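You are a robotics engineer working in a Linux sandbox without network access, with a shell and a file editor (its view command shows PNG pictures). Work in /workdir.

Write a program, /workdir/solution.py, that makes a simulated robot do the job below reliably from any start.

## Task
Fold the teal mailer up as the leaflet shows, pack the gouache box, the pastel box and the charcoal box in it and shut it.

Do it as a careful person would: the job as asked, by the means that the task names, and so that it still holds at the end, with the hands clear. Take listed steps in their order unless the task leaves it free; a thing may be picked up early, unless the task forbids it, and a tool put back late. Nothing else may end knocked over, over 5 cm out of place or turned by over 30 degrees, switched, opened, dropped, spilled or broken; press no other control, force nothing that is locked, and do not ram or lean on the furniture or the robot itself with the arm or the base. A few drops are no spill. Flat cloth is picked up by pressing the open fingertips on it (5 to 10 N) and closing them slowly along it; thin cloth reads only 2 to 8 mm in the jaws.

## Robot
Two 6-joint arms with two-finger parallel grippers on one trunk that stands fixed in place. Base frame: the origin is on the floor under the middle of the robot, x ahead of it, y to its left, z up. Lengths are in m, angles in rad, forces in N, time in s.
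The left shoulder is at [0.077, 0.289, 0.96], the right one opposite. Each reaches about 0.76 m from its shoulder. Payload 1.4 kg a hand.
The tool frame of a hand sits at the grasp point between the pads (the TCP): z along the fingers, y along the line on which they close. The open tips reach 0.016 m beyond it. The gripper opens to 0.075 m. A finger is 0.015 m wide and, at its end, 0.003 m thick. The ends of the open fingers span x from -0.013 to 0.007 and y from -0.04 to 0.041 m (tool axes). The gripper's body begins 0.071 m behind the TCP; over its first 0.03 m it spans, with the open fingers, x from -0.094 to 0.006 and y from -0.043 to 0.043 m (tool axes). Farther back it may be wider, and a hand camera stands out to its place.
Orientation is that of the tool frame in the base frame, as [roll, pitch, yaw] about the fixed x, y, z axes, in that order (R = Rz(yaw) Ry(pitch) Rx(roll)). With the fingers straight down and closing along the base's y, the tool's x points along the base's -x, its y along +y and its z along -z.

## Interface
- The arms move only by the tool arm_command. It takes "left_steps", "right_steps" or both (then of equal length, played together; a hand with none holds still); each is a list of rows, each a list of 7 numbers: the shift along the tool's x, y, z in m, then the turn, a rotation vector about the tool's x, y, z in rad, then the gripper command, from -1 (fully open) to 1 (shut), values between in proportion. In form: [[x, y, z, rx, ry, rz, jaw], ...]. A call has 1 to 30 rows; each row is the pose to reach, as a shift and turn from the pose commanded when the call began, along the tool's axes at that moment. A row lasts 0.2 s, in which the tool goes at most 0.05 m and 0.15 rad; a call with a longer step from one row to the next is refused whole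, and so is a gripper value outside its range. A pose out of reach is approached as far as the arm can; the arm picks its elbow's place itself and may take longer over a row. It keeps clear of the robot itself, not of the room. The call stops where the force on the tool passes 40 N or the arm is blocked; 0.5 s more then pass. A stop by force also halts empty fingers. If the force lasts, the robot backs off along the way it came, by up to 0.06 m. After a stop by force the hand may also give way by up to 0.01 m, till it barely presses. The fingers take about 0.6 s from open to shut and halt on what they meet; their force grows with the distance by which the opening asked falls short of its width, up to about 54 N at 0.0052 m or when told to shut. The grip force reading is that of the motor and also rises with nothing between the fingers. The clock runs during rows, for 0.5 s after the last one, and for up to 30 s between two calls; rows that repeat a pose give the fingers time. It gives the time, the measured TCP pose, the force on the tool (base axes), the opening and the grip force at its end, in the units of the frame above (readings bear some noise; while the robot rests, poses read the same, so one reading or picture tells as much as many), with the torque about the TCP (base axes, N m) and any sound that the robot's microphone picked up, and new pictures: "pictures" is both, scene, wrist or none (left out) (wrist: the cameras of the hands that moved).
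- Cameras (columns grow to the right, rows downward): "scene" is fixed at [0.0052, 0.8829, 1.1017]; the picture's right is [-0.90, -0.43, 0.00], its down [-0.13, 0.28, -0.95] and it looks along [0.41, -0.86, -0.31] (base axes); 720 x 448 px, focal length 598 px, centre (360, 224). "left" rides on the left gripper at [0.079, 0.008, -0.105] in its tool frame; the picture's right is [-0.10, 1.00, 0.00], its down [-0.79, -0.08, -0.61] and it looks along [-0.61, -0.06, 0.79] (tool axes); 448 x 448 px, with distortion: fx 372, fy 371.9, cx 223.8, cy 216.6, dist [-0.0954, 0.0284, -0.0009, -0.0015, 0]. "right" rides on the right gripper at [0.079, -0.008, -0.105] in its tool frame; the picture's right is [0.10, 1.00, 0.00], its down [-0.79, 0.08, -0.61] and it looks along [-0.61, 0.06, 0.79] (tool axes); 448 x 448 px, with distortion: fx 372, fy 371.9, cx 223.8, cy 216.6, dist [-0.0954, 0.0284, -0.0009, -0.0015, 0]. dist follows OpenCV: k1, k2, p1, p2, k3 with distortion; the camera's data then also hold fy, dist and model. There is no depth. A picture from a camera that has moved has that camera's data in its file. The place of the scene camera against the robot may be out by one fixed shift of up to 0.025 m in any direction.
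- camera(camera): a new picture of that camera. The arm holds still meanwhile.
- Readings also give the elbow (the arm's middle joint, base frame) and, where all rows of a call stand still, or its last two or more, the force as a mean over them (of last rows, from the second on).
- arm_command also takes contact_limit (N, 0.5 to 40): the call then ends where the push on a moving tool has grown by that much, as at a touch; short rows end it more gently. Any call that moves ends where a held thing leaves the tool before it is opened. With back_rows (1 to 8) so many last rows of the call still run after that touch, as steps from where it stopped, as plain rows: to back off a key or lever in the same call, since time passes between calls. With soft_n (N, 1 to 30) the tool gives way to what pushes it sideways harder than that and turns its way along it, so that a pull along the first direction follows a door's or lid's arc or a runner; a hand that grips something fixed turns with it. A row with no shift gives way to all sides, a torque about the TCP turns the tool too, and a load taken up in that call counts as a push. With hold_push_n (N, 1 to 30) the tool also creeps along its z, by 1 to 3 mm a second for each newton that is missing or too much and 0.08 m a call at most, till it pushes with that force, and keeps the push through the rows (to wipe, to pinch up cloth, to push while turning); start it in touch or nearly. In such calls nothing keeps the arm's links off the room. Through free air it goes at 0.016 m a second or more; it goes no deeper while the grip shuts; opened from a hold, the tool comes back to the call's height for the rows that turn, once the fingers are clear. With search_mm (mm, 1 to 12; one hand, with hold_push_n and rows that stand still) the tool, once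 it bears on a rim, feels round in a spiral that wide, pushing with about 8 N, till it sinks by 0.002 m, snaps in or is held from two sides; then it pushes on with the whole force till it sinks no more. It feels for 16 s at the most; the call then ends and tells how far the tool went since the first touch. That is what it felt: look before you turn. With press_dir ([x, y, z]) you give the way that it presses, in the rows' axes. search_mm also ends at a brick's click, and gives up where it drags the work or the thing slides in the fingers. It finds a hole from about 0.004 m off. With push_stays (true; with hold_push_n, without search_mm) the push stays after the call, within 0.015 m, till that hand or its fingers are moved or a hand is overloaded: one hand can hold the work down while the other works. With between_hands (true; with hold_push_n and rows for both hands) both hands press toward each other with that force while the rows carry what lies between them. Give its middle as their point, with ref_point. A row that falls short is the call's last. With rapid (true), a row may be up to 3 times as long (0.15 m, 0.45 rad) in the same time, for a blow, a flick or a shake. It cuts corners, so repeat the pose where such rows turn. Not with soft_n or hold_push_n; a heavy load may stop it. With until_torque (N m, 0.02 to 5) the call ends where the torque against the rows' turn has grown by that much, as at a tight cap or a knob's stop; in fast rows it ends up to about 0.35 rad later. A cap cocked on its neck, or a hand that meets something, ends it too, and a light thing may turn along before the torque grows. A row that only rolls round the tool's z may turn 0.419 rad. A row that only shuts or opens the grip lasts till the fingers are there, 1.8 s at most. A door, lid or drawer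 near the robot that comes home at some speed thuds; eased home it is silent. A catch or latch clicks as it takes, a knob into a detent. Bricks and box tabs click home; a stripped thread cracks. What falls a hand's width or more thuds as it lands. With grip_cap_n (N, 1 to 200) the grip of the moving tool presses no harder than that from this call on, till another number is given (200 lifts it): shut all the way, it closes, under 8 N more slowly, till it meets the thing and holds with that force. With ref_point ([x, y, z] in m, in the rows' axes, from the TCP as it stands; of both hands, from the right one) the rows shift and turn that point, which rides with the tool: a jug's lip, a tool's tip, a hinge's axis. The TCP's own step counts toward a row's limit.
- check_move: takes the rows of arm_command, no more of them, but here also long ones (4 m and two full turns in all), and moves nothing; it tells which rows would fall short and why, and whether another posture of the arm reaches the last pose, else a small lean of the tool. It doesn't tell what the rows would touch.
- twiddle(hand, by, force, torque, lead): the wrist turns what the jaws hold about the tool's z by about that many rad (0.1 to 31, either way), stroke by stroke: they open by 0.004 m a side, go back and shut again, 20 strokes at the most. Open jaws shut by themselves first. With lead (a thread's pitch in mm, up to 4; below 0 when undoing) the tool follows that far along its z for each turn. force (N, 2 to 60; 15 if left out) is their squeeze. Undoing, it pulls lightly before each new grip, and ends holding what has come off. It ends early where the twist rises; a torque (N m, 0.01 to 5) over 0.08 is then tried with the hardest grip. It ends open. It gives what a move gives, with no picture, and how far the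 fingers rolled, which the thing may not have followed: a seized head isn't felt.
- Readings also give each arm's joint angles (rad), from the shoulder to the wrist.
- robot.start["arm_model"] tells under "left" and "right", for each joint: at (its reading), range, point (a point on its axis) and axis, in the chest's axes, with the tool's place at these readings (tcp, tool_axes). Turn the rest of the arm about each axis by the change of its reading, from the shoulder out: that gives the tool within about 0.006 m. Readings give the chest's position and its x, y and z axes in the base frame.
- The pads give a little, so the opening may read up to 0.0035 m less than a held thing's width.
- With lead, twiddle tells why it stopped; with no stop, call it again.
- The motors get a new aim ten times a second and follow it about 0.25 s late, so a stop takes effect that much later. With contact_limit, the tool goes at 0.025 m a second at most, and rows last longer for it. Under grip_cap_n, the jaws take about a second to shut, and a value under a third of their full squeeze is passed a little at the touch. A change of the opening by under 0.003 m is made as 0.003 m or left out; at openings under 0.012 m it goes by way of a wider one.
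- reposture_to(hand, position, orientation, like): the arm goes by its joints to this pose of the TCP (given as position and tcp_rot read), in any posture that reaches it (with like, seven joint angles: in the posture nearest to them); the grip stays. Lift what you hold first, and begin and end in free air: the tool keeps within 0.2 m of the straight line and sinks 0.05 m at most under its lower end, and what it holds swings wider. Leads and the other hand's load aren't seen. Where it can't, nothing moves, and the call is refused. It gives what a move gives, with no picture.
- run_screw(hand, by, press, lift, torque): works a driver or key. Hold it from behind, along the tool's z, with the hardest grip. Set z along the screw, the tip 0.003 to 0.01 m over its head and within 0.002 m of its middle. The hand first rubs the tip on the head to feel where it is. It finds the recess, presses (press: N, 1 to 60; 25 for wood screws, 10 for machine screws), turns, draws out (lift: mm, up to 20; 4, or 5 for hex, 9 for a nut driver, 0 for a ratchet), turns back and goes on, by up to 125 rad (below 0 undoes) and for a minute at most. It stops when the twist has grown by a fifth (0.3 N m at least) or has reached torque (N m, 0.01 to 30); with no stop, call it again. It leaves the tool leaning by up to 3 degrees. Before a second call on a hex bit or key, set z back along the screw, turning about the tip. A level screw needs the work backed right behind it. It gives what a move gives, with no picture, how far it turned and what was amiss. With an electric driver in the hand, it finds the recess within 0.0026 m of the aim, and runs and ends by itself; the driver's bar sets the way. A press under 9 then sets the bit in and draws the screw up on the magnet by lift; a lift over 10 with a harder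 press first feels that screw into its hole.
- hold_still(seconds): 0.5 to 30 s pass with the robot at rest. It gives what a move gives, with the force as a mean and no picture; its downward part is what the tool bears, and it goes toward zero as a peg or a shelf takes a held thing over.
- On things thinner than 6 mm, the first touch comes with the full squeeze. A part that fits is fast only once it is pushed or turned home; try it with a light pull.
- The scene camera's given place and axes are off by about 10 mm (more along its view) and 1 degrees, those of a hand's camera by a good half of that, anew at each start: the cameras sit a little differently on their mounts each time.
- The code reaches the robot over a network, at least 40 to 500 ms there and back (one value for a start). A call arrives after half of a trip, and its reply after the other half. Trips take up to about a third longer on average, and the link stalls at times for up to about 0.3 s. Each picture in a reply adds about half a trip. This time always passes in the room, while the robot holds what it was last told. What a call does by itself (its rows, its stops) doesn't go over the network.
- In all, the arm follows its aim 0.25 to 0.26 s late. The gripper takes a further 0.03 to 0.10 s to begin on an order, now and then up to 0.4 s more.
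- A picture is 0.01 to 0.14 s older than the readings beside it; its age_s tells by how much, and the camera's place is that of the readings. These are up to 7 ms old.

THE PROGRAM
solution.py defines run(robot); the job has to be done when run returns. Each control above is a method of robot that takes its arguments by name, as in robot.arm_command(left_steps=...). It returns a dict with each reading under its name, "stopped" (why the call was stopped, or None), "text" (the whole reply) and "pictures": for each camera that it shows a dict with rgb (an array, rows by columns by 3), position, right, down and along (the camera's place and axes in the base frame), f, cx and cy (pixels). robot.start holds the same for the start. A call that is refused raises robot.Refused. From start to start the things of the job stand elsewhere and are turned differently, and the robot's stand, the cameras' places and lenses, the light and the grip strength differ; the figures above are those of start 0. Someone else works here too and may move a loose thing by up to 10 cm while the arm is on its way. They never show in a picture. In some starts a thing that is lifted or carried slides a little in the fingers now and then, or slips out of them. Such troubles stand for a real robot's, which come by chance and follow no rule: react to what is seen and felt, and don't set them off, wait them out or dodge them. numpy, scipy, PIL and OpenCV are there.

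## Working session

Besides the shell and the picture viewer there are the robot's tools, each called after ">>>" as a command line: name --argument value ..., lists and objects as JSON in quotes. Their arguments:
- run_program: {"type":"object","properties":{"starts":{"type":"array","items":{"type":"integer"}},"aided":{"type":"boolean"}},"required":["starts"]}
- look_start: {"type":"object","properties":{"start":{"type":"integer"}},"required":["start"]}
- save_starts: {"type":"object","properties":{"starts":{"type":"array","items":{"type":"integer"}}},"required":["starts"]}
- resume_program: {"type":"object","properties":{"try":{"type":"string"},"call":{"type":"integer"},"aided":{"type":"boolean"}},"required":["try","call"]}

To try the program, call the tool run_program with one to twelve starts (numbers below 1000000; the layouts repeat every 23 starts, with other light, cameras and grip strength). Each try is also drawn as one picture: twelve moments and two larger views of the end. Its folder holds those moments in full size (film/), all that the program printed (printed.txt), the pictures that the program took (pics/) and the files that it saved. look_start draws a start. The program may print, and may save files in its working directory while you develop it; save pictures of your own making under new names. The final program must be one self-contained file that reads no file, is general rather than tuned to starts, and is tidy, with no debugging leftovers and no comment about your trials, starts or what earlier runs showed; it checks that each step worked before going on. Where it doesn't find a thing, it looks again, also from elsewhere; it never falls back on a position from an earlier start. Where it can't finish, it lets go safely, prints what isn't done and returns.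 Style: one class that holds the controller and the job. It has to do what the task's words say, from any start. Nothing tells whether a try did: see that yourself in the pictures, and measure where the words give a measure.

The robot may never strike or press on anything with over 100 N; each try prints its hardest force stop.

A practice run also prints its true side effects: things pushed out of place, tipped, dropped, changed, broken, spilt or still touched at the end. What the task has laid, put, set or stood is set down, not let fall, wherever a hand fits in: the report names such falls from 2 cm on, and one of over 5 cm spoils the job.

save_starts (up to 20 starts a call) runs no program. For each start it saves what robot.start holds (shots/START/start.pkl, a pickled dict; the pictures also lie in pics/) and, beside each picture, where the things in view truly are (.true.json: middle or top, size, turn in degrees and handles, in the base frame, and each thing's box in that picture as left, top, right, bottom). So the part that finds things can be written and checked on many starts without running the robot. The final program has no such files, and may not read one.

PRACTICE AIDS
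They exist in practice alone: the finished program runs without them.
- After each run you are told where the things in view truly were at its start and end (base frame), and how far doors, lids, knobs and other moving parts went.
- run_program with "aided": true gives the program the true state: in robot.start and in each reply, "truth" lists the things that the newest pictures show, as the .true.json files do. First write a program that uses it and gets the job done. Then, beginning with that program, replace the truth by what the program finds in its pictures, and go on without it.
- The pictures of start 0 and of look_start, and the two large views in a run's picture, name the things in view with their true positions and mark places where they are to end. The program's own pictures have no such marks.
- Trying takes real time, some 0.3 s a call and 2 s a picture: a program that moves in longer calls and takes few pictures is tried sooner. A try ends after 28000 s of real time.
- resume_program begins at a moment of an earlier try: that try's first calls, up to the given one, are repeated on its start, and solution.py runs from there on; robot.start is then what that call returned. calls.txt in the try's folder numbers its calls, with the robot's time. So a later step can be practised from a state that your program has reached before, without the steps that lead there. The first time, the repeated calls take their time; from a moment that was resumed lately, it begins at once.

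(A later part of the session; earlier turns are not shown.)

```bash
cd /workdir && wc -l fin/*.py && cat mk2 go2 && cat dev/f2.py
```

```text
    81 fin/00_head.py
   171 fin/10_arm.py
   134 fin/20_card.py
   138 fin/30_view.py
    74 fin/32_things.py
   237 fin/40_keys.py
    79 fin/42_push.py
    99 fin/50_state.py
   210 fin/52_move.py
    69 fin/54_see.py
    63 fin/55_fit.py
    61 fin/55_search.py
    81 fin/56_survey.py
    92 fin/57_room.py
    74 fin/58_look.py
    51 fin/60_plan.py
   105 fin/62_shift.py
   285 fin/64_boxes.py
   271 fin/70_fold.py
   136 fin/80_job.py
  2511 total
#!/bin/bash
# ./mk2 dev/fN.py : final sources + dev tail + experiment
cd /workdir; cat fin/[0-8]*.py dev/devtail.py "$@" > solution.py; python3 -m py_compile solution.py
#!/bin/bash
# ./go2 TRUST "code" RUN:MARK ... : one build for several resumes; picks the mark by the robot's clock
T=$1; C=$2; shift 2; L=""
for p in "$@"; do L="$L('${p%:*}', ${p#*:}),"; echo -n "$p -> "; python3 /workdir/tools/cm.py ${p%:*} ${p#*:}; done
cat > /workdir/dev/fr.py <<EOT
def exp(c):
    now = c.robot.start['time']
    def when(run, call): return abs(pickle.loads(pickle.load(open(glob.glob(f'/workdir/runs/{run}')[0] + '/log.pkl', 'rb'))['marks'][call])['reply']['time'] - now)
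    c.restore(*min([$L], key=lambda p: when(*p))); c.TRUST = $T
    ${C:-c.do()}
EOT
/workdir/mk2 dev/fr.py
def exp(c):
    c.do()
```

```bash
cd /workdir && cat fin/70_fold.py
```

```text
    # ------------------------------------------------------------ folding

    def at(self, side, *keys):
        """Keys for a side of the mailer, in the base frame."""
        return [moved(k, *self.mailer()) for k in for_side(side, keys)]

    def in_mailer(self, k):
        origin, axes = self.mailer()
        return moved(k, -origin @ axes, axes.T)

    def take_hold(self, side, name):
        """Holds the mailer with one hand, and puts it where the hand on the other side can work on it."""
        hand, (k, wall) = OTHER[side], HOLDS[name]
        if self.holds.get(hand) == name:
            return
        self.let_go(hand)
        if self.holds.get(side, "").startswith("front") and wall == "front":
            self.let_go(side)
        if side not in self.holds:
            self.park(side)
        _, crease, axis, _, _ = PANELS[wall]
        leaning = swung(k, crease / MM, axis * (self.angle(wall) - 90 if wall != "base" else 0))
        wide = opened(leaning, 30 if name in ("front rim", "side wall") else 40)
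        self.travel(hand, *self.at(side, shifted(wide, 0, -40 * (wall == "back"), 100 - wide.tip[2] / MM)))
        if not self.holds:
            self.glance(hand)
        self.move(hand, *self.at(side, wide), hold=1, exact=True)
        self.move(hand, *self.at(side, leaning), hold=2, grip_cap_n=200)
        self.holds[hand] = name
        if not 0.3 < self.width(hand) / k.width < 2:
            raise RuntimeError(f"the {hand} hand has no hold on the {name}")
        if wall == "back":
            k = swung(k, crease / MM, axis * 4)
            self.move(hand, *self.at(side, k), speed=0.04)
        self.move(hand, *self.at(side, bearing_down(k, 15 if wall == "back" else 9)), speed=0.04)
        if wall != "base":
            self.expect({wall: 90}, 4)

    def let_go(self, hand):
        if self.holds.pop(hand, None):
            k = opened(self.where(hand), 34)
            self.move(hand, k, hold=1, grip_cap_n=200)
            self.move(hand, k._replace(tip=k.tip * (1, 1, 0) + (TABLE_Z + 0.105) * UP))
            self.doubt(0.002, 1, 1)

    def make_room(self, stage, side, hold):
        """Carries the mailer to a better place, if it lies badly for a stage."""
        for _ in range(5):
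            if not self.has_room(stage):
                grips = [(side, hold), (OTHER[side], hold)] + [(hand, "front middle") for hand in HANDS if not self.packed]
                free, grip = max(grips, key=lambda way: min(self.room_for_hold(*way), 0.012))
                self.take_hold(free, grip)
                self.let_go(free)
                self.carry(OTHER[free], self.places[stage], 2 if self.packed else 12)

    def get_ready(self, stage, side, hold):
        self.make_room(stage, side, hold)
        self.take_hold(side, hold)

    def hands_off(self):
        if self.holds:
            for hand in HANDS:
                self.let_go(hand)
            self.park("left")
            self.look("right")

    def room_for_hold(self, side, name):
        k = HOLDS[name][0]
        if name == "side wall" and side == "right" and not self.locked.get("left"):
            return -1
        return min(self.room_for_arm(OTHER[side], k)[1] for k in self.at(side, bearing_down(k, 9), opened(shifted(k, 0, 0, 60), 40)))

    def bend(self, side, path, dwell=4.0):
        """Goes along a path with the fingers of one hand, and gives the crease time to take its set."""
        self.travel(side, *self.at(side, path.come[0]))
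        self.move(side, *self.at(side, *path.come[1:]), speed=0.08)
        self.trace(side, self.at(side, *path.sweep))
        self.wait(dwell)
        self.move(side, *self.at(side, *path.leave))
        self.doubt(0.003, 1.5, 1)

    def pinch_up(self, name):
        """Lifts the edge of the flat front wall or tuck off the table, so that a finger gets under it."""
        hand, span, spots = ("right", 67, (-45, -25, 25, 45)) if name == "front" else ("left", 65, (0, -25, 25, -45, 45))

        def room_at(u):
            keys = self.at("right", *pinch_keys(name, u))
            return min(0.012, self.on_table(keys[0].tip) - 0.045, *(self.room_for_arm(hand, k)[1] for k in keys))

        def go(*steps, **options):
            self.move(hand, *self.at("right", *(crease_pinch(name, spot, *step) for step in steps)), **options)

        spot = max(spots, key=room_at)
        self.park(OTHER[hand])
        self.travel(hand, *self.at("right", crease_pinch(name, spot, 40, -2.8, 75, 3)))
        self.glance(hand)
        go((10, -2.8, 75, 3), hold=1, exact=True)
        self.land(hand, *self.at("right", crease_pinch(name, spot, 3, -2.8, 75, 3, 8)))
        go((3, -2.8, span + 1, 0, 8), hold=1)
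        go((3, -1.5, span, 0, 24))
        go((3, -1.5, span, 0, 24, True), hold=1, grip_cap_n=18)
        width = self.width(hand) / MM
        if width > span - 8:
            go(*((3, roll, width, 0, 24, True) for roll in (10, 20, 32)), spin=0.4)
        roll = 32 if width > span - 8 else 0
        go((3, roll, 75, 1, 10), hold=1, grip_cap_n=200)
        go((15, roll, 75, 1), (50, 0, 75))
        self.doubt(0.003, 1.5)
        self.expect({name: 10}, 8)
        self.look(hand)

    def plough(self, hand, path):
        """Slides a finger under a flap whose edge has been lifted."""
        come = self.at("right", *path.come)
        self.travel(hand, come[0])
        self.move(hand, come[1])
        self.move(hand, come[2], speed=0.03, hold=1, exact=True)
        self.move(hand, come[3], speed=0.04)

    def raise_walls(self):
        """One hand ploughs the front wall over and holds it down, while the other does the same with the back wall."""
        front, back = front_wall_path(), back_wall_path()
        self.park("right")
        self.travel("left", *self.at("right", base_hold(50)))
        self.glance("left")
        self.move("left", *self.at("right", base_hold(12)))
        self.land("left", *self.at("right", base_hold(3, 20)))
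        with self.bringing({"front": 120}, 45):
            self.plough("right", front)
            self.trace("right", self.at("right", *front.sweep))
            self.move("left", *self.at("right", shifted(base_hold(20), 0, 25, 0), shifted(base_hold(50), 0, 65, 0)))
        self.doubt(0.004, 2)
        self.expect(both_sides("front ear", angle=-10), 5.5)
        with self.bringing({"front": 84}, 12):
            self.look("left")
            if self.angle("front") > 100:
                self.raise_back_wall(back)
            self.move("right", *self.at("right", *front.leave), speed=0.1)
        if self.angle("back") < 30:
            self.expect({"front": 60}, 30)
        self.doubt(0.004, 2)
        self.look("right")

    def raise_back_wall(self, path):
        with self.bringing({"back": 65}, 30):
            self.plough("left", path)
            self.move("left", *self.at("right", *path.come[4:]), speed=0.055)
            self.trace("left", self.at("right", *path.sweep[:5]))
            self.move("right", self.aim["right"]._replace(R=self.mailer()[1] @ hand_axes(0, 0, 73)))
            self.trace("left", self.at("right", *path.sweep[5:]))
            self.wait(5)
            self.move("left", *self.at("right", *path.leave), speed=0.1)
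        self.expect({"lid": 0, "tuck": self.angle("tuck")}, 8)

    def fold_ears(self, side):
        self.get_ready(f"{side} ears", side, "front wall")
        paths = {f"{side} back ear": back_ear_path(self.angle("back")), f"{side} front ear": front_ear_path()}
        for name, path in paths.items():
            if self.angle(name) < EAR_IN:
                with self.bringing({name: 75}, 25):
                    self.bend(side, path)
                self.expect({"back": self.angle("back")}, 8)
        self.look(side)

    def lean_lid(self):
        with self.bringing({"lid": -18}, 10):
            self.bend("right", lid_lean_path(), 3)
        self.look("right")

    def fold_side(self, side):
        """The holding hand tips the mailer, so that the other gets under the flap and rolls it into a double wall."""
        walls = [f"{side} {name}" for name in SIDE_WALL]
        holder, path = OTHER[side], side_path(curled=sum(map(self.angle, walls)) > 55)
        self.locked[side], self.presses[side] = False, 0
        before = self.where(holder).tip
        held, = for_side(side, [self.in_mailer(self.aim[holder])])
        self.travel(side, *self.at(side, path.come[0]))
        self.move(side, *self.at(side, shifted(path.come[1], 0, 0, 10)))
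        self.move(side, *self.at(side, path.come[1]), speed=0.025, exact=True)
        if self.angle(walls[0]) < 30:
            self.move(holder, *self.at(side, shifted(swung(held, (-98, 0, 0), (0, -6, 0)), 0, 0, 1)), speed=0.06)
        self.move(side, *self.at(side, *path.come[2:]), speed=0.06)
        self.move(holder, *self.at(side, bearing_down(swung(held, held.tip / MM, (0, 3, 0)), 18)), speed=0.05)
        self.x[PLACE[:2]] += (self.where(holder).tip - before)[:2]
        with self.bringing(dict.fromkeys(walls, 75), 22):
            self.trace(side, self.at(side, *path.sweep[:-6]))
            eased, = for_side(side, [self.in_mailer(self.where(holder))])
            if side == "right":  # pressed down, the back wall leans in far enough to catch the top of the side wall
                eased = swung(eased, PANELS["back"][1] / MM, (-3, 0, 0))
            self.move(holder, *self.at(side, eased), speed=0.05)
            self.trace(side, self.at(side, *path.sweep[-6:]))
            self.wipe_down(side)
        self.doubt(0.006, 4, 1)
        self.expect({f"{side} {name}": 90 for name in ("front ear", "back ear")}, 3)
        if self.locked[side]:
            self.expect(dict.fromkeys(walls, 88), 5)
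        self.look(side)

    def wipe_down(self, side):
        """Squeezes the double wall, and strokes the inner wall down with a light grip, so that its tabs find their slots."""
        clicks = self.clicks
        for z, squeeze in ((15, 200), (25, 7)):
            self.move(side, *self.at(side, astride_side(z, 16, 93)), speed=0.03, grip_cap_n=200)
            self.move(side, *self.at(side, astride_side(z, 10, grip=True)), hold=5, grip_cap_n=squeeze)
            strokes = [pressing(astride_side(z, 10, grip=True), newtons) for z, newtons in ((z - 2, 4), (10, 7), (7, 9))]
            self.move(side, *self.at(side, *strokes), speed=0.008, hold=2, grip_cap_n=6)
            self.move(side, *self.at(side, astride_side(10, 16, 93)), hold=1, grip_cap_n=200)
            self.locked[side] |= self.clicks > clicks
            if self.locked[side]:
                break
        self.move(side, *self.at(side, astride_side(20, 30), astride_side(100, 30)))

    def wipe_again(self, side):
        self.travel(side, *self.at(side, astride_side(100, 40, 90)))
        self.move(side, *self.at(side, astride_side(75, 40, 90)), exact=True)
        self.move(side, *self.at(side, astride_side(18, 36, 88)), speed=0.05)
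        self.wipe_down(side)

    def press_side(self, side):
        """Presses on the top of the double wall till its tabs are fully home."""
        clicks = self.clicks
        self.travel(side, *self.at(side, on_side(100)))
        self.move(side, *self.at(side, on_side(76)), exact=True)
        self.move(side, *self.at(side, on_side(70, 4), on_side(70, 18)), speed=0.03, hold=3)
        self.move(side, *self.at(side, on_side(100)))
        self.presses[side] += 1
        self.locked[side] |= self.clicks > clicks or self.presses[side] > 2
        self.doubt(0.003, 1.5, 1)
        self.expect({f"{side} {name}": 90 if self.locked[side] else 75 for name in SIDE_WALL}, 3 if self.locked[side] else 20)
        self.look(side)

    def fold_wing(self, side):
        self.get_ready(f"{side} wing", side, "front rim")
        with self.bringing({f"{side} wing": 78}, 28):
            self.bend(side, wing_path(self.angle("lid")))
        self.expect({"lid": self.angle("lid")}, 8)
        self.look(side)

    def fold_tuck(self):
        self.get_ready("tuck", "right", "front rim")
        come, sweep, leave = (self.at("right", *part) for part in tuck_path(self.angle("lid"), self.angle("tuck")))
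        self.travel("right", come[0])
        self.move("right", come[1], exact=True)
        with self.bringing({"lid": -3}, 12), self.bringing({"tuck": 55}, 22):
            self.move("right", *come[2:4], speed=0.04)
            self.move("right", come[4], hold=2, grip_cap_n=200)
            self.move("right", *sweep, speed=0.06, spin=0.4)
            self.wait(4)
            self.move("right", *leave[:4], speed=0.06)
            self.wait(2)
            self.move("right", leave[4], speed=0.06)
            self.move("right", leave[5], hold=1)
            self.move("right", leave[6])
        self.doubt(0.003, 1.5, 1)
        self.look("right")

    def shut(self):
        if self.angle("lid") < 30:
            self.make_room("shutting", "right", "front rim")
        self.hands_off()
        come, sweep, leave = (self.at("right", *part) for part in shutting_path(self.angle("lid"), self.angle("tuck")))
        self.travel("right", come[0])
        self.glance("right")
        with self.bringing({"lid": 75}, 20), self.bringing({"tuck": 85}, 15):
            self.move("right", come[1], speed=0.05)
            self.trace("right", sweep, speed=0.05)
            self.move("right", *leave[:-1], speed=0.05)
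            self.wait(6)
            self.move("right", leave[-1])
        self.doubt(0.006, 3)
        self.look("right")
```

```bash
cd /workdir && cat fin/40_keys.py
```

```text
# ---------------------------------------------------------------- how the hands fold
# Keys in the mailer's axes, from mm and degrees. Where there are two sides, they are those of the right one.

BENDING = 0.67  # the moment at which a crease yields, in N mm for each mm of its length
Path = namedtuple("Path", "come sweep leave")


def point_on(name, flat, angles):
    """Where a point of the flat blank is at these crease angles."""
    R, t = panel_frames(angles)[name]
    return R @ flat + t / MM


def inward(name, angles):
    """The normal of a panel's inner face."""
    return panel_frames(angles)[name][0][:, 2]


def touching(name, flat, angles, R, newtons):
    """The key at which the shut fingers push on the outer face of a panel."""
    Q, t = panel_frames(angles)[name]
    k = key(point_on(name, (*flat, 0), angles), R, force=Q[:, 2] * newtons)
    balls, radii = (k.tip + (BALLS[:55] - TIP) @ R.T - t) @ Q, BALL_RADII[:55]
    beside = np.maximum((balls[:, :2] @ BORDERS[name][0].T - BORDERS[name][1]).max(-1), 0)
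    depth = np.where(beside < radii, balls[:, 2] + np.sqrt(np.maximum(radii ** 2 - beside ** 2, 0)), -1)
    return k._replace(tip=k.tip - Q[:, 2] * depth.max())


def crease_pinch(name, u, z, roll, width, back=0, newtons=0, grip=False):
    """One fingertip behind the crease of the flat front wall or tuck, the other at its edge; rolling lifts the edge."""
    s, v = (1, -57) if name == "front" else (-1, 236)
    return key((u, v + s * back, z), hand_axes(0, 2, -s * roll), width, s, grip, -newtons * UP)


def pinch_keys(name, u):
    return [crease_pinch(name, u, 3, roll, 68, newtons=24) for roll in (-3, 32)] + [crease_pinch(name, u, 40, -3, 75)]


def base_hold(z, newtons=0):
    return key((-25, -5, z), hand_axes(0, 0, -45), force=-newtons * UP)


def front_wall_path():
    def at(v, z, roll=55, force=(0, 0, 0)):
        return key((28, v, z), hand_axes(0, 0, roll), force=force)

    sweep = [at(-109, 18, force=2 * inward("front", {"front": 25})), at(-99, 33, force=3 * inward("front", {"front": 40}))]
    for a in range(55, 161, 15):
        newtons = BENDING * 190 / 52 + a / 40
        sweep.append(at(*point_on("front", (0, -111, -1.5), {"front": a})[1:], force=newtons * inward("front", {"front": a})))
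    return Path([at(-145, 45), at(-145, 12), at(-145, 4), at(-116, 5)], sweep,
                [at(-30, 45, 65), at(-62, 58), at(-110, 62), at(-130, 90)])


def back_wall_path():
    def at(v, z, roll=-55, width=0, force=(0, 0, 0)):
        return key((np.interp(v, (118, 268), (0, -40)), v, z), hand_axes(0, 0, roll), width, -1, force=force)

    def on_wall(a, v=114, width=0, newtons=0):
        return at(*point_on("back", (0, v, -1.5), {"back": a})[1:], -55, width, newtons * inward("back", {"back": a}))

    come = [at(315, 60, -42), at(315, 12, -45), at(315, 5, -50), at(291, 6, -50),
            at(272, 46, -52), at(268, 48, width=45), at(118, 48, width=45)]
    sweep = [on_wall(a, v, width, BENDING * 190 / (v - 59) + more) for a, v, width, more in (
        (48, 120, 45, 1.5), (60, 116, 45, 1.5), (75, 114, 45, 1.5), (90, 114, 45, 1.5), (105, 114, 20, 1.5),
        (120, 114, 0, 1.5), (134, 114, 0, 1.5), (146, 114, 0, 2.5), (153, 114, 0, 3.5), (156, 114, 0, 4.5))]
    return Path(come, sweep, [*map(on_wall, (140, 125, 110, 90, 70)), at(130, 60), at(190, 60)])


def back_ear_path(back):
    sweep = [touching("right back ear", (132, 92), {"back": back + give, "right back ear": a},
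                      hand_axes(90, lean, roll), (a > 0) * BENDING * 62 / 40)
             for a, give, lean, roll in ((-15, -3, 30, 50), (15, 3, 30, 50), (40, 8, 32, 48), (65, 8, 35, 45),
                                         (88, 3, 38, 40), (108, -3, 42, 33), (128, -8, 45, 24), (148, -12, 45, 14))]
    return Path([shifted(sweep[0], 45, 5, 25), sweep[0]], sweep[1:],
                [shifted(sweep[6], 0, -5, 0), shifted(sweep[5], 0, -10, 5), shifted(sweep[4], 10, -15, 15),
                 shifted(sweep[3], 50, -35, 60)])


def front_ear_path():
    sweep = [touching("right front ear", (130, -94), {"front": 90, "right front ear": a}, hand_axes(90, 18, 20),
                      min(max(a / 16, 0), 1) * BENDING * 62 / 38) for a in (-35, 5, 35, 60, 85, 105, 130, 155)]
    return Path([shifted(sweep[0], 20, 0, 60), sweep[0]], sweep[1:],
                [*(shifted(k, 0, 0, 0) for k in sweep[6:3:-1]), shifted(sweep[3], 10, 5, 0), shifted(sweep[3], 40, 0, 70)])


def lid_lean_path():
    """Bends the lid back, so that the side walls pass its wings."""
    def at(a, off=0, newtons=0):
        angles = {"back": 91, "lid": a, "tuck": 8}
        return key(point_on("tuck", (-15, 268, 3 + off), angles), hand_axes(90, 45, 28), force=-newtons * inward("lid", angles))

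    return Path([at(0, 40), at(0)], [at(-15, 0, 1.5), at(-33, 0, 2)], [at(-20), at(0, 40)])


def side_path(curled=False):
    """Raises the outer wall, and rolls the inner wall over it with the second finger; ends low astride both."""
    sweep = []
    for outer, top, inner, u, width, lean, roll in (
            (20, 5, 5, 214, 0, 8, 55), (35, 8, 8, 214, 25, 8, 52), (50, 8, 8, 214, 45, 10, 50), (70, 8, 8, 214, 45, 14, 50),
            (88, 12, 10, 214, 45, 18, 48), (90, 20, 8, 196, 40, 19, 47), (90, 40, 6, 193, 40, 20, 46), (90, 65, 6, 193, 44, 22, 42),
            (90, 90, 8, 194, 46, 22, 33), (90, 100, 22, 200, 46, 22, 20), (90, 97, 43, 208, 44, 22, 10),
            (90, 97, 60, 214, 36, 22, 3)):
        angles = {"right outer": outer, "right top": top, "right inner": inner}
        force = inward("right inner", angles) * min(top / 16, 1) * BENDING * 111 / (u - 168)
        sweep.append(key(point_on("right inner", (u, -5, -1.5), angles), hand_axes(90, lean, roll), width, 1, force=force))
    sweep += [astride_side(22, 35, 84), astride_side(13, 37, 83)]
    if curled:  # from an earlier try: the outer finger has to get under the outer wall
        keys = [key((u, -5, z), hand_axes(90, lean, roll), 48, -1, force=newtons * unit((-1, 0, 0.5)))
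                for u, z, lean, roll, newtons in ((250, 45, 8, 55, 0), (250, 10, 8, 55, 0), (200, 11, 8, 55, 0), (162, 13, 8, 55, 0),
                                                  (146, 27, 12, 52, 1), (130, 43, 16, 50, 2), (116, 53, 19, 48, 2))]
        return Path(keys[:4], keys[4:] + sweep[6:], [])
    return Path([key((u, -5, z), hand_axes(90, 8, 55), 0, 1) for u, z in ((262, 45), (262, 10), (228, 11), (213, 17))], sweep, [])


def astride_side(z, width, u=94.5, grip=False):
    return key((u, -5, z), hand_axes(90, 22), width, grip=grip)


def on_side(z, newtons=0):
    """The flat of the fingers across the top of the side wall."""
    return key((82, -4, z), hand_axes(90, 26, 55), force=-newtons * UP)


def wing_path(lid):
    sweep = [touching("right wing", (133, 188), {"back": 90, "lid": lid + give, "right wing": a},
                      hand_axes(90, lean, roll), (a > 0) * BENDING * 105 / 46)
             for a, give, lean, roll in ((-22, 0, 22, 52), (15, 7, 25, 50), (45, 8, 30, 48), (75, 4, 35, 45),
                                         (100, -2, 40, 40), (122, -6, 44, 32), (142, -9, 46, 24), (160, -11, 46, 18))]
    return Path([shifted(sweep[0], 50, 0, 20), sweep[0]], sweep[1:],
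                [*(shifted(k, 0, 0, 0) for k in sweep[6:3:-1]), shifted(sweep[3], 10, 0, 0), shifted(sweep[3], 50, -10, 20)])


def tuck_path(lid, tuck):
    """Takes the tuck by its faces and bends it over, then brings the lid upright."""
    def at(lid, tuck, width, back=0, z=1.5):
        Q, t = panel_frames({"back": 90, "lid": lid, "tuck": tuck})["tuck"]
        along = unit((-1, -1, 0))
        return key(Q @ ((25, 275, z) - back * along) + t / MM, Q @ np.c_[np.cross(UP, along), UP, along], width,
                   grip=width == 3)

    aside = -35 * math.sin((45 - tuck) * DEG)
    come = [at(lid, 45, 70, 45, aside), at(lid, 45, 70, 0, aside), at(lid, 42, 40, 0, aside * 2 / 3),
            at(lid, 42, 20, 0, aside / 6), at(lid, 42, 3)]
    return Path(come, [at(lid - 2, 75, 3), at(-30, 95, 3), at(-35, 114, 3)],
                [at(-28, 90, 3), at(-15, 66, 3), at(0, 62, 3), at(14, 60, 3), at(2, 60, 3), at(2, 60, 30), at(2, 60, 30, 50)])


def shutting_path(lid, tuck):
    """One finger on the lid and one on the tuck steer the tuck behind the front wall; then the first presses it home."""
    def astride(lid, tuck, roll, width=None, effort=1.0):
        angles = {"back": 90, "lid": lid, "tuck": tuck}
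        on_tuck, corner = point_on("tuck", (0, 279, -0.5), angles), point_on("lid", (0, 241, -0.5), angles)
        across, normal = Rx(-roll * DEG)[:, 1], inward("lid", angles)
        width = width or (corner - on_tuck) @ normal / (across @ normal)
        force = effort * (2.6 * inward("tuck", angles) + 1.6 * (tuck > 90) * normal)
        return key(on_tuck + across * width / 2, hand_axes(180, 42, roll), width - 1, force=force)

    def on_lid(lid, roll, width, newtons, off=0):
        angles = {"back": 90, "lid": lid}
        return key(point_on("lid", (0, 205, -0.5 - off), angles), hand_axes(180, 42, roll), width, -1,
                   force=newtons * inward("lid", angles))

    home = [on_lid(80, 12, 50, 4), on_lid(87, 12, 50, 6), on_lid(92, 12, 50, 9), on_lid(90, 12, 50, 0, 60)]
    if lid > 62:  # the tuck is in already
        return Path([on_lid(lid, 12, 50, 0, 45), on_lid(lid, 12, 50, 0, 5)], [], home)
    steps = [step for step in ((6, 78, 15, 50, 0.5), (12, 95, 15), (22, 110, 8), (36, 112, -5), (48, 112, -16),
                               (56, 112, -24), (63, 112, -31), (71, 112, -36)) if step[0] > lid - 10]
    start = astride(lid, tuck, steps[0][2], 52, 0)
    return Path([shifted(start, 0, 0, 25), start], [astride(*step) for step in steps],
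                [on_lid(72, -25, 47, 3), on_lid(74, -10, 52, 3)] + home)


def in_tray(z, width, lean=15):
    return key((0, 2, z), hand_axes(180, lean), width, grip=True)


# Where a hand holds the mailer while the other one works on its right side: the key, and the wall that bears it.
HOLDS = {
    "front wall": (key((-55, -58, 40), hand_axes(0, 30), 3, grip=True), "front"),
    "front middle": (key((-10, -58, 38), hand_axes(0, 18), 3, grip=True), "front"),
    "front rim": (key((-52, -58, 46), hand_axes(0, 45), 3, grip=True), "front"),
    "back ear": (key((-95, 25, 35), hand_axes(90, 44), 3, grip=True), "back"),
    "side wall": (mirrored(astride_side(13, 10, grip=True)), "base"),
}


def for_side(side, keys):
    return list(keys) if side == "right" else [mirrored(k) for k in keys]


def both_sides(*names, angle=90):
    return {f"{side} {name}": angle for side in HANDS for name in names}


SIDE_WALL = ("outer", "top", "inner")
WALLS_UP = {"front": 90, "back": 80, "tuck": 14}
EARS_IN = {**WALLS_UP, "back": 90, "lid": -21, **both_sides("front ear", "back ear")}
TRAY = {**EARS_IN, **both_sides(*SIDE_WALL)}
READY = {**TRAY, "lid": 0, "tuck": 64, **both_sides("wing")}

# A stage of the job: a handy place for the mailer, its shape, and the keys that the hands go through together.
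Stage = namedtuple("Stage", "place shape moves")


def stages():
    def keys(*paths):
        return [k for path in paths for k in path.come[:2] + path.sweep[::-2] + path.leave[-1:]]

    def held(side, hold, work):
        k = HOLDS[hold][0]
        return [{OTHER[side]: for_side(side, [bearing_down(k, 15)]), side: for_side(side, work)},
                {OTHER[side]: for_side(side, [opened(shifted(k, 0, 0, 60), 40)])}]

    front, back, side = front_wall_path(), back_wall_path(), side_path()
    facing, ears = (0.44, 0.06, -90 * DEG), keys(back_ear_path(78), front_ear_path())
    sides = keys(side) + [astride_side(100, 30), on_side(70, 18)]
    return {
        "walls": Stage((0.385, 0.05, 5 * DEG), {}, [
            {"right": pinch_keys("front", -45)}, {"left": pinch_keys("tuck", 0)},
            {"left": [base_hold(3, 20)], "right": keys(front)},
            {"right": front.sweep[-1:], "left": keys(back) + back.come[2:]}, *held("right", "front wall", [])]),
        "right ears": Stage(facing, WALLS_UP, held("right", "front wall", ears)),
        "left ears": Stage(facing, WALLS_UP, held("left", "front wall", ears) + held("right", "back ear", [])),
        "right side": Stage(facing, EARS_IN, held("right", "back ear", sides + keys(lid_lean_path()))),
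        "left side": Stage(facing, {**TRAY, "left outer": 0, "left top": 0, "left inner": 0}, held("left", "side wall", sides)),
        "packing": Stage(facing, TRAY, [{"right": [in_tray(7, 60), in_tray(110, 60)]}]),
        "left wing": Stage(facing, TRAY, held("left", "front rim", keys(wing_path(-21)))),
        "right wing": Stage(facing, TRAY, held("right", "front rim", keys(wing_path(-21)))),
        "tuck": Stage(facing, TRAY, held("right", "front rim", [k for part in tuck_path(-21, 14) for k in part[::2]])),
        "shutting": Stage((0.415, 0.02, -100 * DEG), READY, [{"right": keys(shutting_path(0, 64))}]),
    }


STAGES = stages()
```

```bash
cd /workdir && cat fin/80_job.py && cat dev/devtail.py
```

```text
    # ------------------------------------------------------------ the job

    def release(self, hand):
        """Frees a hand that is at work; a box in it is first lowered till it rests."""
        self.let_go(hand)
        k = self.where(hand)
        while k.grip and k.width > 0.025 and k.tip[2] > TABLE_Z + 0.01 and self.aim[hand].tip[2] > k.tip[2] - 0.012:
            self.move(hand, shifted(self.aim[hand], 0, 0, -8), speed=0.04)
            k = self.where(hand)
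        if k.tip[2] < TABLE_Z + 0.1:
            self.move(hand, k._replace(grip=False, width=min(k.width + 0.01, OPENING)), hold=1, grip_cap_n=200)
            self.move(hand, shifted(self.aim[hand], *(30 * UP - 40 * k.R[:, 2])), speed=0.06)

    def withdraw(self):
        """Lets go of whatever is held, and takes both hands clear."""
        for step in (self.release, self.park, self.park):
            for hand in HANDS:
                with suppress(RuntimeError):
                    step(hand)

    def until(self, what, done, step, tries=5):
        """Repeats a step till its result is seen; after any trouble the hands draw back and look anew."""
        self.troubles = min(self.troubles, 1)
        for _ in range(tries * (what not in self.finished)):
            try:
                if self.troubles:
                    self.withdraw()
                    self.doubt(0.01, 4, 4 * min(self.troubles, 4))
                    self.look(HANDS[self.troubles % 2])
                if not done():
                    step()
                self.troubles = 0
                if done():
                    break
            except RuntimeError as trouble:
                print(f"{what}: {trouble}")
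                self.troubles += 1
                if self.troubles > 7:
                    raise
        if what not in self.finished:
            if not done():
                raise RuntimeError(f"{what}: it does not come right")
            self.finished.append(what)

    def clear_table(self):
        if "clearing" in self.finished:
            return
        busy = swept(self.busy_points())
        try:
            self.until("clearing", lambda: not self.in_the_way(busy), lambda: self.clear_box(self.in_the_way(busy)[0], busy), 16)
        except RuntimeError:
            self.finished.append("clearing")
        self.parked = [self.block_of(name) for name in self.boxes if self.leeway_of(name, busy) > 0.004]

    def work_on_walls(self):
        if not self.has_room("walls") and self.angle("front") > 60:
            self.make_room("walls", "right", "front wall")
            self.hands_off()
        pushes = [] if self.has_room("walls") or self.angle("front") > 60 else self.plan_pushes(self.places["walls"])
        if pushes:
            self.push(*pushes[0])
        elif self.angle("front") < EDGE_UP:
            self.pinch_up("front")
        elif self.angle("tuck") + 4 * self.angle("back") < EDGE_UP:
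            self.pinch_up("tuck")
        else:
            self.raise_walls()

    def ears_in(self, side, slack=0):
        return min(self.angle(f"{side} {end} ear") for end in ("front", "back")) > EAR_IN - slack

    def side_stands(self, side):
        return self.angle(f"{side} outer") > 78

    def work_on_side(self, side):
        for ears in {side, "left"} if self.angle(f"{side} outer") < 25 else ():
            if not self.ears_in(ears, 6):
                return self.fold_ears(ears)
        if side == "left":
            self.get_ready("left side", "left", "side wall")
        elif self.holds.get("left") != "back ear":
            self.get_ready("right side", "left", "front wall")
            self.take_hold("right", "back ear")
        self.let_go(side)
        if self.angle("lid") > -10 and side == "right":
            return self.lean_lid()
        if not self.side_stands(side):
            self.fold_side(side)
        elif not self.locked[side]:
            self.wipe_again(side)
        if self.side_stands(side):
            self.press_side(side)

    def work_on_packing(self, name):
        self.make_room("packing", "left", "side wall")
        self.hands_off()
        self.parked = []
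        self.pack(name)

    def side_done(self, side):
        if self.side_stands(side) and self.locked.get(side):
            self.fixed.update({f"{side} {name}": 90 for name in (*SIDE_WALL, "front ear", "back ear")})
        return f"{side} outer" in self.fixed

    def steps_of_job(self):
        """In their order: the name of each step, the check of its result, the work on it, and how often that is tried."""
        def each(what, items, done, work, tries):
            return [(f"{item} {what}", partial(done, item), partial(work, item), tries) for item in items]

        return [("front and back walls", lambda: self.angle("front") > 70 and self.angle("back") > 55, self.work_on_walls, 24),
                *each("ears", HANDS[::-1], self.ears_in, self.fold_ears, 5),
                *each("side wall", HANDS[::-1], self.side_done, self.work_on_side, 9),
                *each("box", BOXES, self.packed.__contains__, self.work_on_packing, 10),
                *each("wing", HANDS, lambda side: self.angle(f"{side} wing") > 84, self.fold_wing, 5),
                ("tuck", lambda: self.angle("tuck") > 50 and self.angle("lid") > -12, self.fold_tuck, 5),
                ("lid", lambda: self.angle("lid") > 80 and self.angle("tuck") > 78, self.shut, 5)]

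    def begin(self):
        for _ in range(3):
            try:
                return self.get_bearings()
            except RuntimeError as trouble:
                print(f"looking round: {trouble}")
        raise RuntimeError("the work is not to be made out")

    def do(self):
        try:
            if not self.places:
                self.begin()
            self.clear_table()
            for step in self.steps_of_job():
                self.until(*step)
        except RuntimeError as trouble:
            print(f"{trouble}; not done:", ", ".join(what for what, *_ in self.steps_of_job() if what not in self.finished))
        finally:
            self.withdraw()

# ======================================================== development only
import pickle, traceback, sys, glob, time
np.set_printoptions(precision=3, suppress=True, linewidth=200)
TRUE_NAME = {n: (n + ' wall' if n.split()[-1] in ('front', 'back', 'outer', 'inner') else n.replace('top', 'wall top')) for n in CREASES}
TRUE_NAME.update({'tuck': 'tuck flap', 'left wing': 'left lid wing', 'right wing': 'right lid wing'})
SHORT = {n: ''.join(w[0] for w in n.split()) if ' ' in n else n[0].upper() for n in CREASES}
def plain(v):
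    if isinstance(v, (Key, Block)): return ('@' + type(v).__name__, *v)
    if isinstance(v, dict): return {k: plain(x) for k, x in v.items()}
    if isinstance(v, list): return [plain(x) for x in v]
    return v
def fancy(v):
    if isinstance(v, tuple) and v and isinstance(v[0], str) and v[0][0] == '@': return globals()[v[0][1:]](*v[1:])
    if isinstance(v, dict): return {k: fancy(x) for k, x in v.items()}
    if isinstance(v, list): return [fancy(x) for x in v]
    return v
def print(*a): DEV.say('!!', *a)
class Dev(MailerJob):
    TRUST = False
    def __init__(self, robot):
        global DEV
        DEV = self
        self.calls, self.truth, self.fresh, self.log, self.looks, self.marks, self.t0, self.gauge, self.shown, self.seenat = 0, {}, [], [], [], {}, time.time(), None, {}, {}
        self.out = open('log.txt', 'w')
        super().__init__(robot); self.note(robot.start)
    def say(self, *a): self.out.write(' '.join(map(str, a)) + '\n'); self.out.flush()
    def note(self, r):
        self.fresh = [t['name'].replace('teal mailer ', '') for t in r.get('truth', [])]
        for n, t in zip(self.fresh, r.get('truth', [])):
            if n in self.truth and n.split()[-1] in ('box', 'mailer') and math.dist(t['centre'], self.truth[n]['centre']) > .02 and n.split()[0] not in getattr(self, 'step', '') and not (n == 'teal mailer' and getattr(self, 'step', '')[:4] in ('push', 'carr')): self.say('   JUMP', n, self.calls, np.round(np.subtract(t['centre'], self.truth[n]['centre']) / MM))
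        self.truth.update(zip(self.fresh, r.get('truth', []))); self.seenat.update({n: self.calls for n in self.fresh})
        if r.get('heard'): self.say('   heard', r['heard'], self.calls)
        if r.get('stopped'): self.say('   stop', self.calls, r['stopped'][11:].split(';')[0][:90])
    def call(self, control, **kw):
        r = super().call(control, **kw); self.calls += 1; self.note(r); return r
    def snap(self, hand):
        v = super().snap(hand); pic = dict(self.reply['pictures'][hand]); pic['rgb'] = cv2.imencode('.png', np.asarray(pic['rgb']))[1]
        self.log.append(dict(call=self.calls, hand=hand, picture=pic, p=v.p, R=v.R, opening=v.opening, other=v.other_arm)); v.n = len(self.log) - 1
        return v
    def true_place(self, name='teal mailer'):
        t = self.truth[name]; p = np.array([*t['centre'][:2], t['yaw'] * DEG])
        if self.gauge is None: return p
        a, b = self.gauge; q = b + Rz(b[2] - a[2]) @ (p - a)
        return np.r_[q[:2], wrap(q[2] + 1.) - 1.]
    def true_angles(self):
        return {n: self.truth[TRUE_NAME[n]]['now'] for n in CREASES if TRUE_NAME[n] in self.truth}
    def get_bearings(self):
        super().get_bearings()
        if self.truth:
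            self.gauge = (self.true_place(), self.x[PLACE].copy())
            self.say('boxes', {n: ((p - self.true_place(n + ' box'))[:2] / MM).round() for n, p in self.boxes.items() if n + ' box' in self.truth})
    def look(self, hand, least=2):
        n0, x0, P0, c0 = len(self.log), self.x.copy(), self.P.copy(), self.calls
        super().look(hand, least); f = lambda v: ','.join(f'{x:.0f}' for x in v)
        s = f'   look {len(self.looks)} {hand[0]}{len(self.log) - n0} m{self.ratio:.2f} c{self.cover:.2f} @{f(self.x[PLACE] / (MM, MM, DEG))}'
        entry = dict(views=list(range(n0, len(self.log))), x0=x0, P0=P0, x=self.x.copy(), P=self.P.astype(np.float32), step=getattr(self, 'step', ''))
        if self.truth:
            self.call('camera', camera='scene'); p, A = self.true_place(), self.true_angles(); t = self.truth['teal mailer']
            entry.update(place=p, angles=A, stale=[n for n in A if self.seenat[TRUE_NAME[n]] <= c0], tilt=t['tilt'])
            d = self.x[PLACE] - p; s += f' err {f((d[0] / MM, d[1] / MM, wrap(d[2]) / DEG))}' + (f' tilt{t["tilt"]}' if t['tilt'] else '')
            for n, a in A.items():
                if abs(a - self.shown.get(n, 0)) > 2.5 or abs(a - self.angle(n)) > 4:
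                    s += f' {SHORT[n]}={a:.0f}' + ('?' if n in entry['stale'] else '') + (f'({self.angle(n):.0f})' if abs(a - self.angle(n)) > 2 else ''); self.shown[n] = a
            bad = np.linalg.norm(d[:2]) > .006 or abs(wrap(d[2])) > 3 * DEG or any(abs(a - self.angle(n)) > 10 for n, a in A.items() if n not in entry['stale'] and n.split()[-1] not in ('top', 'inner'))
            if bad: s += ' BAD'
            if self.TRUST is True or (self.TRUST and bad):
                self.x[ARM['left']], self.x[ARM['right']] = x0[ARM['left']], x0[ARM['right']]; self.P = P0.copy()
                self.assume(PLACE, p, (.001, .001, .005)); self.assume(np.arange(POSE.start + 2, POSE.start + 5), 0, 1e-4)
                self.expect({n: a for n, a in A.items() if n not in entry['stale']}, 1)
                self.expect({n: x0[ANGLE[n]] / DEG for n in entry['stale']}, 3)
        else:
            for n in CREASES:
                if abs(self.angle(n) - self.shown.get(n, 0)) > 3: s += f' {SHORT[n]}={self.angle(n):.0f}'; self.shown[n] = self.angle(n)
        self.looks.append(entry); self.say(s)
    def evidence(self, views, found):
        r = super().evidence(views, found); self.places or self.say('calibration', np.round(r, 2)); self.ratio, self.cover, self.nexp = *r, len(found.expected); return r
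    def glance(self, hand):
        try: super().glance(hand)
        finally: self.say(f'   glance #{len(self.log) - 1} n{self.nexp} m{self.ratio:.2f} c{self.cover:.2f}')
    def sight_box(self, name, view, reach):
        ok = super().sight_box(name, view, reach); e = ''
        if ok and name + ' box' in self.fresh: d = self.boxes[name] - self.true_place(name + ' box'); e = f'err {d[0] / MM:.0f},{d[1] / MM:.0f},{wrap(2 * d[2]) / 2 / DEG:.0f}'
        self.say(f'   {name} #{view.n} s{self.last_score:.2f}', e); return ok
    def change(self, *a):
        r = super().change(*a); self.out.write(f' ~{r:.2f}'); return r
    def see_box(self, *a, **kw):
        r = super().see_box(*a, **kw); self.last_score = r[0]; return r
    def until(self, what, done, step, tries=5):
        def marked():
            self.mark(); step()
        return super().until(what, done, marked, tries)
    def mark(self):
        d = {k: v for k, v in self.__dict__.items() if k not in ('robot', 'log', 'looks', 'marks', 'out', 't0', 'reply', 'last_view')}
        d['reply'] = {k: v for k, v in self.reply.items() if k != 'pictures'}
        d['last_view'] = {h: SimpleNamespace(**{k: x for k, x in vars(v).items() if k not in ('raw', 'rgb', 'light', 'tint', 'teal', 'hidden')}) for h, v in self.last_view.items()}
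        self.marks[self.calls] = pickle.dumps(plain(d)); self.say(f'#{self.calls}')
    def restore(self, run, call):
        L = pickle.load(open(glob.glob(f'/workdir/runs/{run}')[0] + '/log.pkl', 'rb')); self.__dict__.update(fancy(pickle.loads(L['marks'][call])))
    def tips(self, tag, *hands):
        o, Q = self.mailer(); f = lambda v: ','.join(f'{x:.0f}' for x in v); s = f'      {tag} #{self.calls}'
        for h in hands:
            k = self.where(h); s += f' {h[0]}:{f((k.tip - o) @ Q / MM)} lag {f((self.aim[h].tip - k.tip) @ Q / MM)} w{k.width / MM:.1f}'
        if self.truth:
            self.call('camera', camera='scene'); d = self.true_place() - self.x[PLACE]; s += f' | {f(d @ Q / (MM, MM, DEG))} t{self.truth["teal mailer"]["tilt"]}'
            for n, a in self.true_angles().items():
                if abs(a - self.shown.get(n, 0)) > 2: s += f' {SHORT[n]}={a:.0f}'; self.shown[n] = a
            s += ' [{front:.1f} {back:.1f}]'.format(**self.true_angles())
        self.say(s)
    VERBOSE = False
    def move(self, hand, *keys, **kw):
        self.depth = getattr(self, 'depth', 0) + 1
        try: super().move(hand, *keys, **kw)
        finally: self.depth -= 1
        if self.VERBOSE and not self.depth: self.tips('', hand)
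    def save(self):
        pickle.dump(dict(views=self.log, looks=self.looks, marks=self.marks, x=self.x, P=self.P, truth=self.truth), open('log.pkl', 'wb'))
def traced(name):
    inner = getattr(Dev, name)
    def outer(self, *a, **kw):
        self.step = name + ' ' + ' '.join(str(x) for x in a if isinstance(x, (str, bool, int))); self.say(' ', self.step); return inner(self, *a, **kw)
    setattr(Dev, name, outer)
for _n in 'push carry pinch_up raise_walls take_hold fold_ears lean_lid fold_side wipe_again press_side fold_wing fold_tuck shut move_box draw_near survey'.split(): traced(_n)
def run(robot):
    c = Dev(robot)
    try: exp(c)
    except Exception: c.say(traceback.format_exc()[-900:])
    if c.truth: c.say('END', ' '.join(f'{SHORT[n]}={a:.0f}' for n, a in c.true_angles().items()))
    c.say('calls', c.calls, 'robot time', c.reply['time'], 'real', round(time.time() - c.t0), 'done:', c.finished[-1:]); c.save()
def _has_box(self, name):
    r = MailerJob.has_box(self, name); k = self.where('right')
    if not r: self.say(f'      has_box w{k.width / MM:.1f} g{self.reply["right_grasp_force"]} tip', (k.tip / MM).round(), 'lag', ((self.aim['right'].tip - k.tip) / MM).round(), 'F', self.reply['right_ft_force'])
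    return r
Dev.has_box = _has_box
def _anchor(self, hand):
    def off(): return f'{np.linalg.norm(self.command[hand][0] - self.read(hand)[0]) / MM:.0f}/{1000 * np.linalg.norm(turn_vector(self.command[hand][1].T @ self.read(hand)[1])):.0f}'
    a, t, o = off(), self.reply['time'], self.read(OTHER[hand])[0]; MailerJob.anchor(self, hand)
    self.say(f'      anchor {hand[0]} {a} -> {off()} {self.reply["time"] - t:.1f}s other {np.linalg.norm(o - self.read(OTHER[hand])[0]) / MM:.0f}', 'REFUSED' * (hand in self.adrift))
Dev.anchor = _anchor
```

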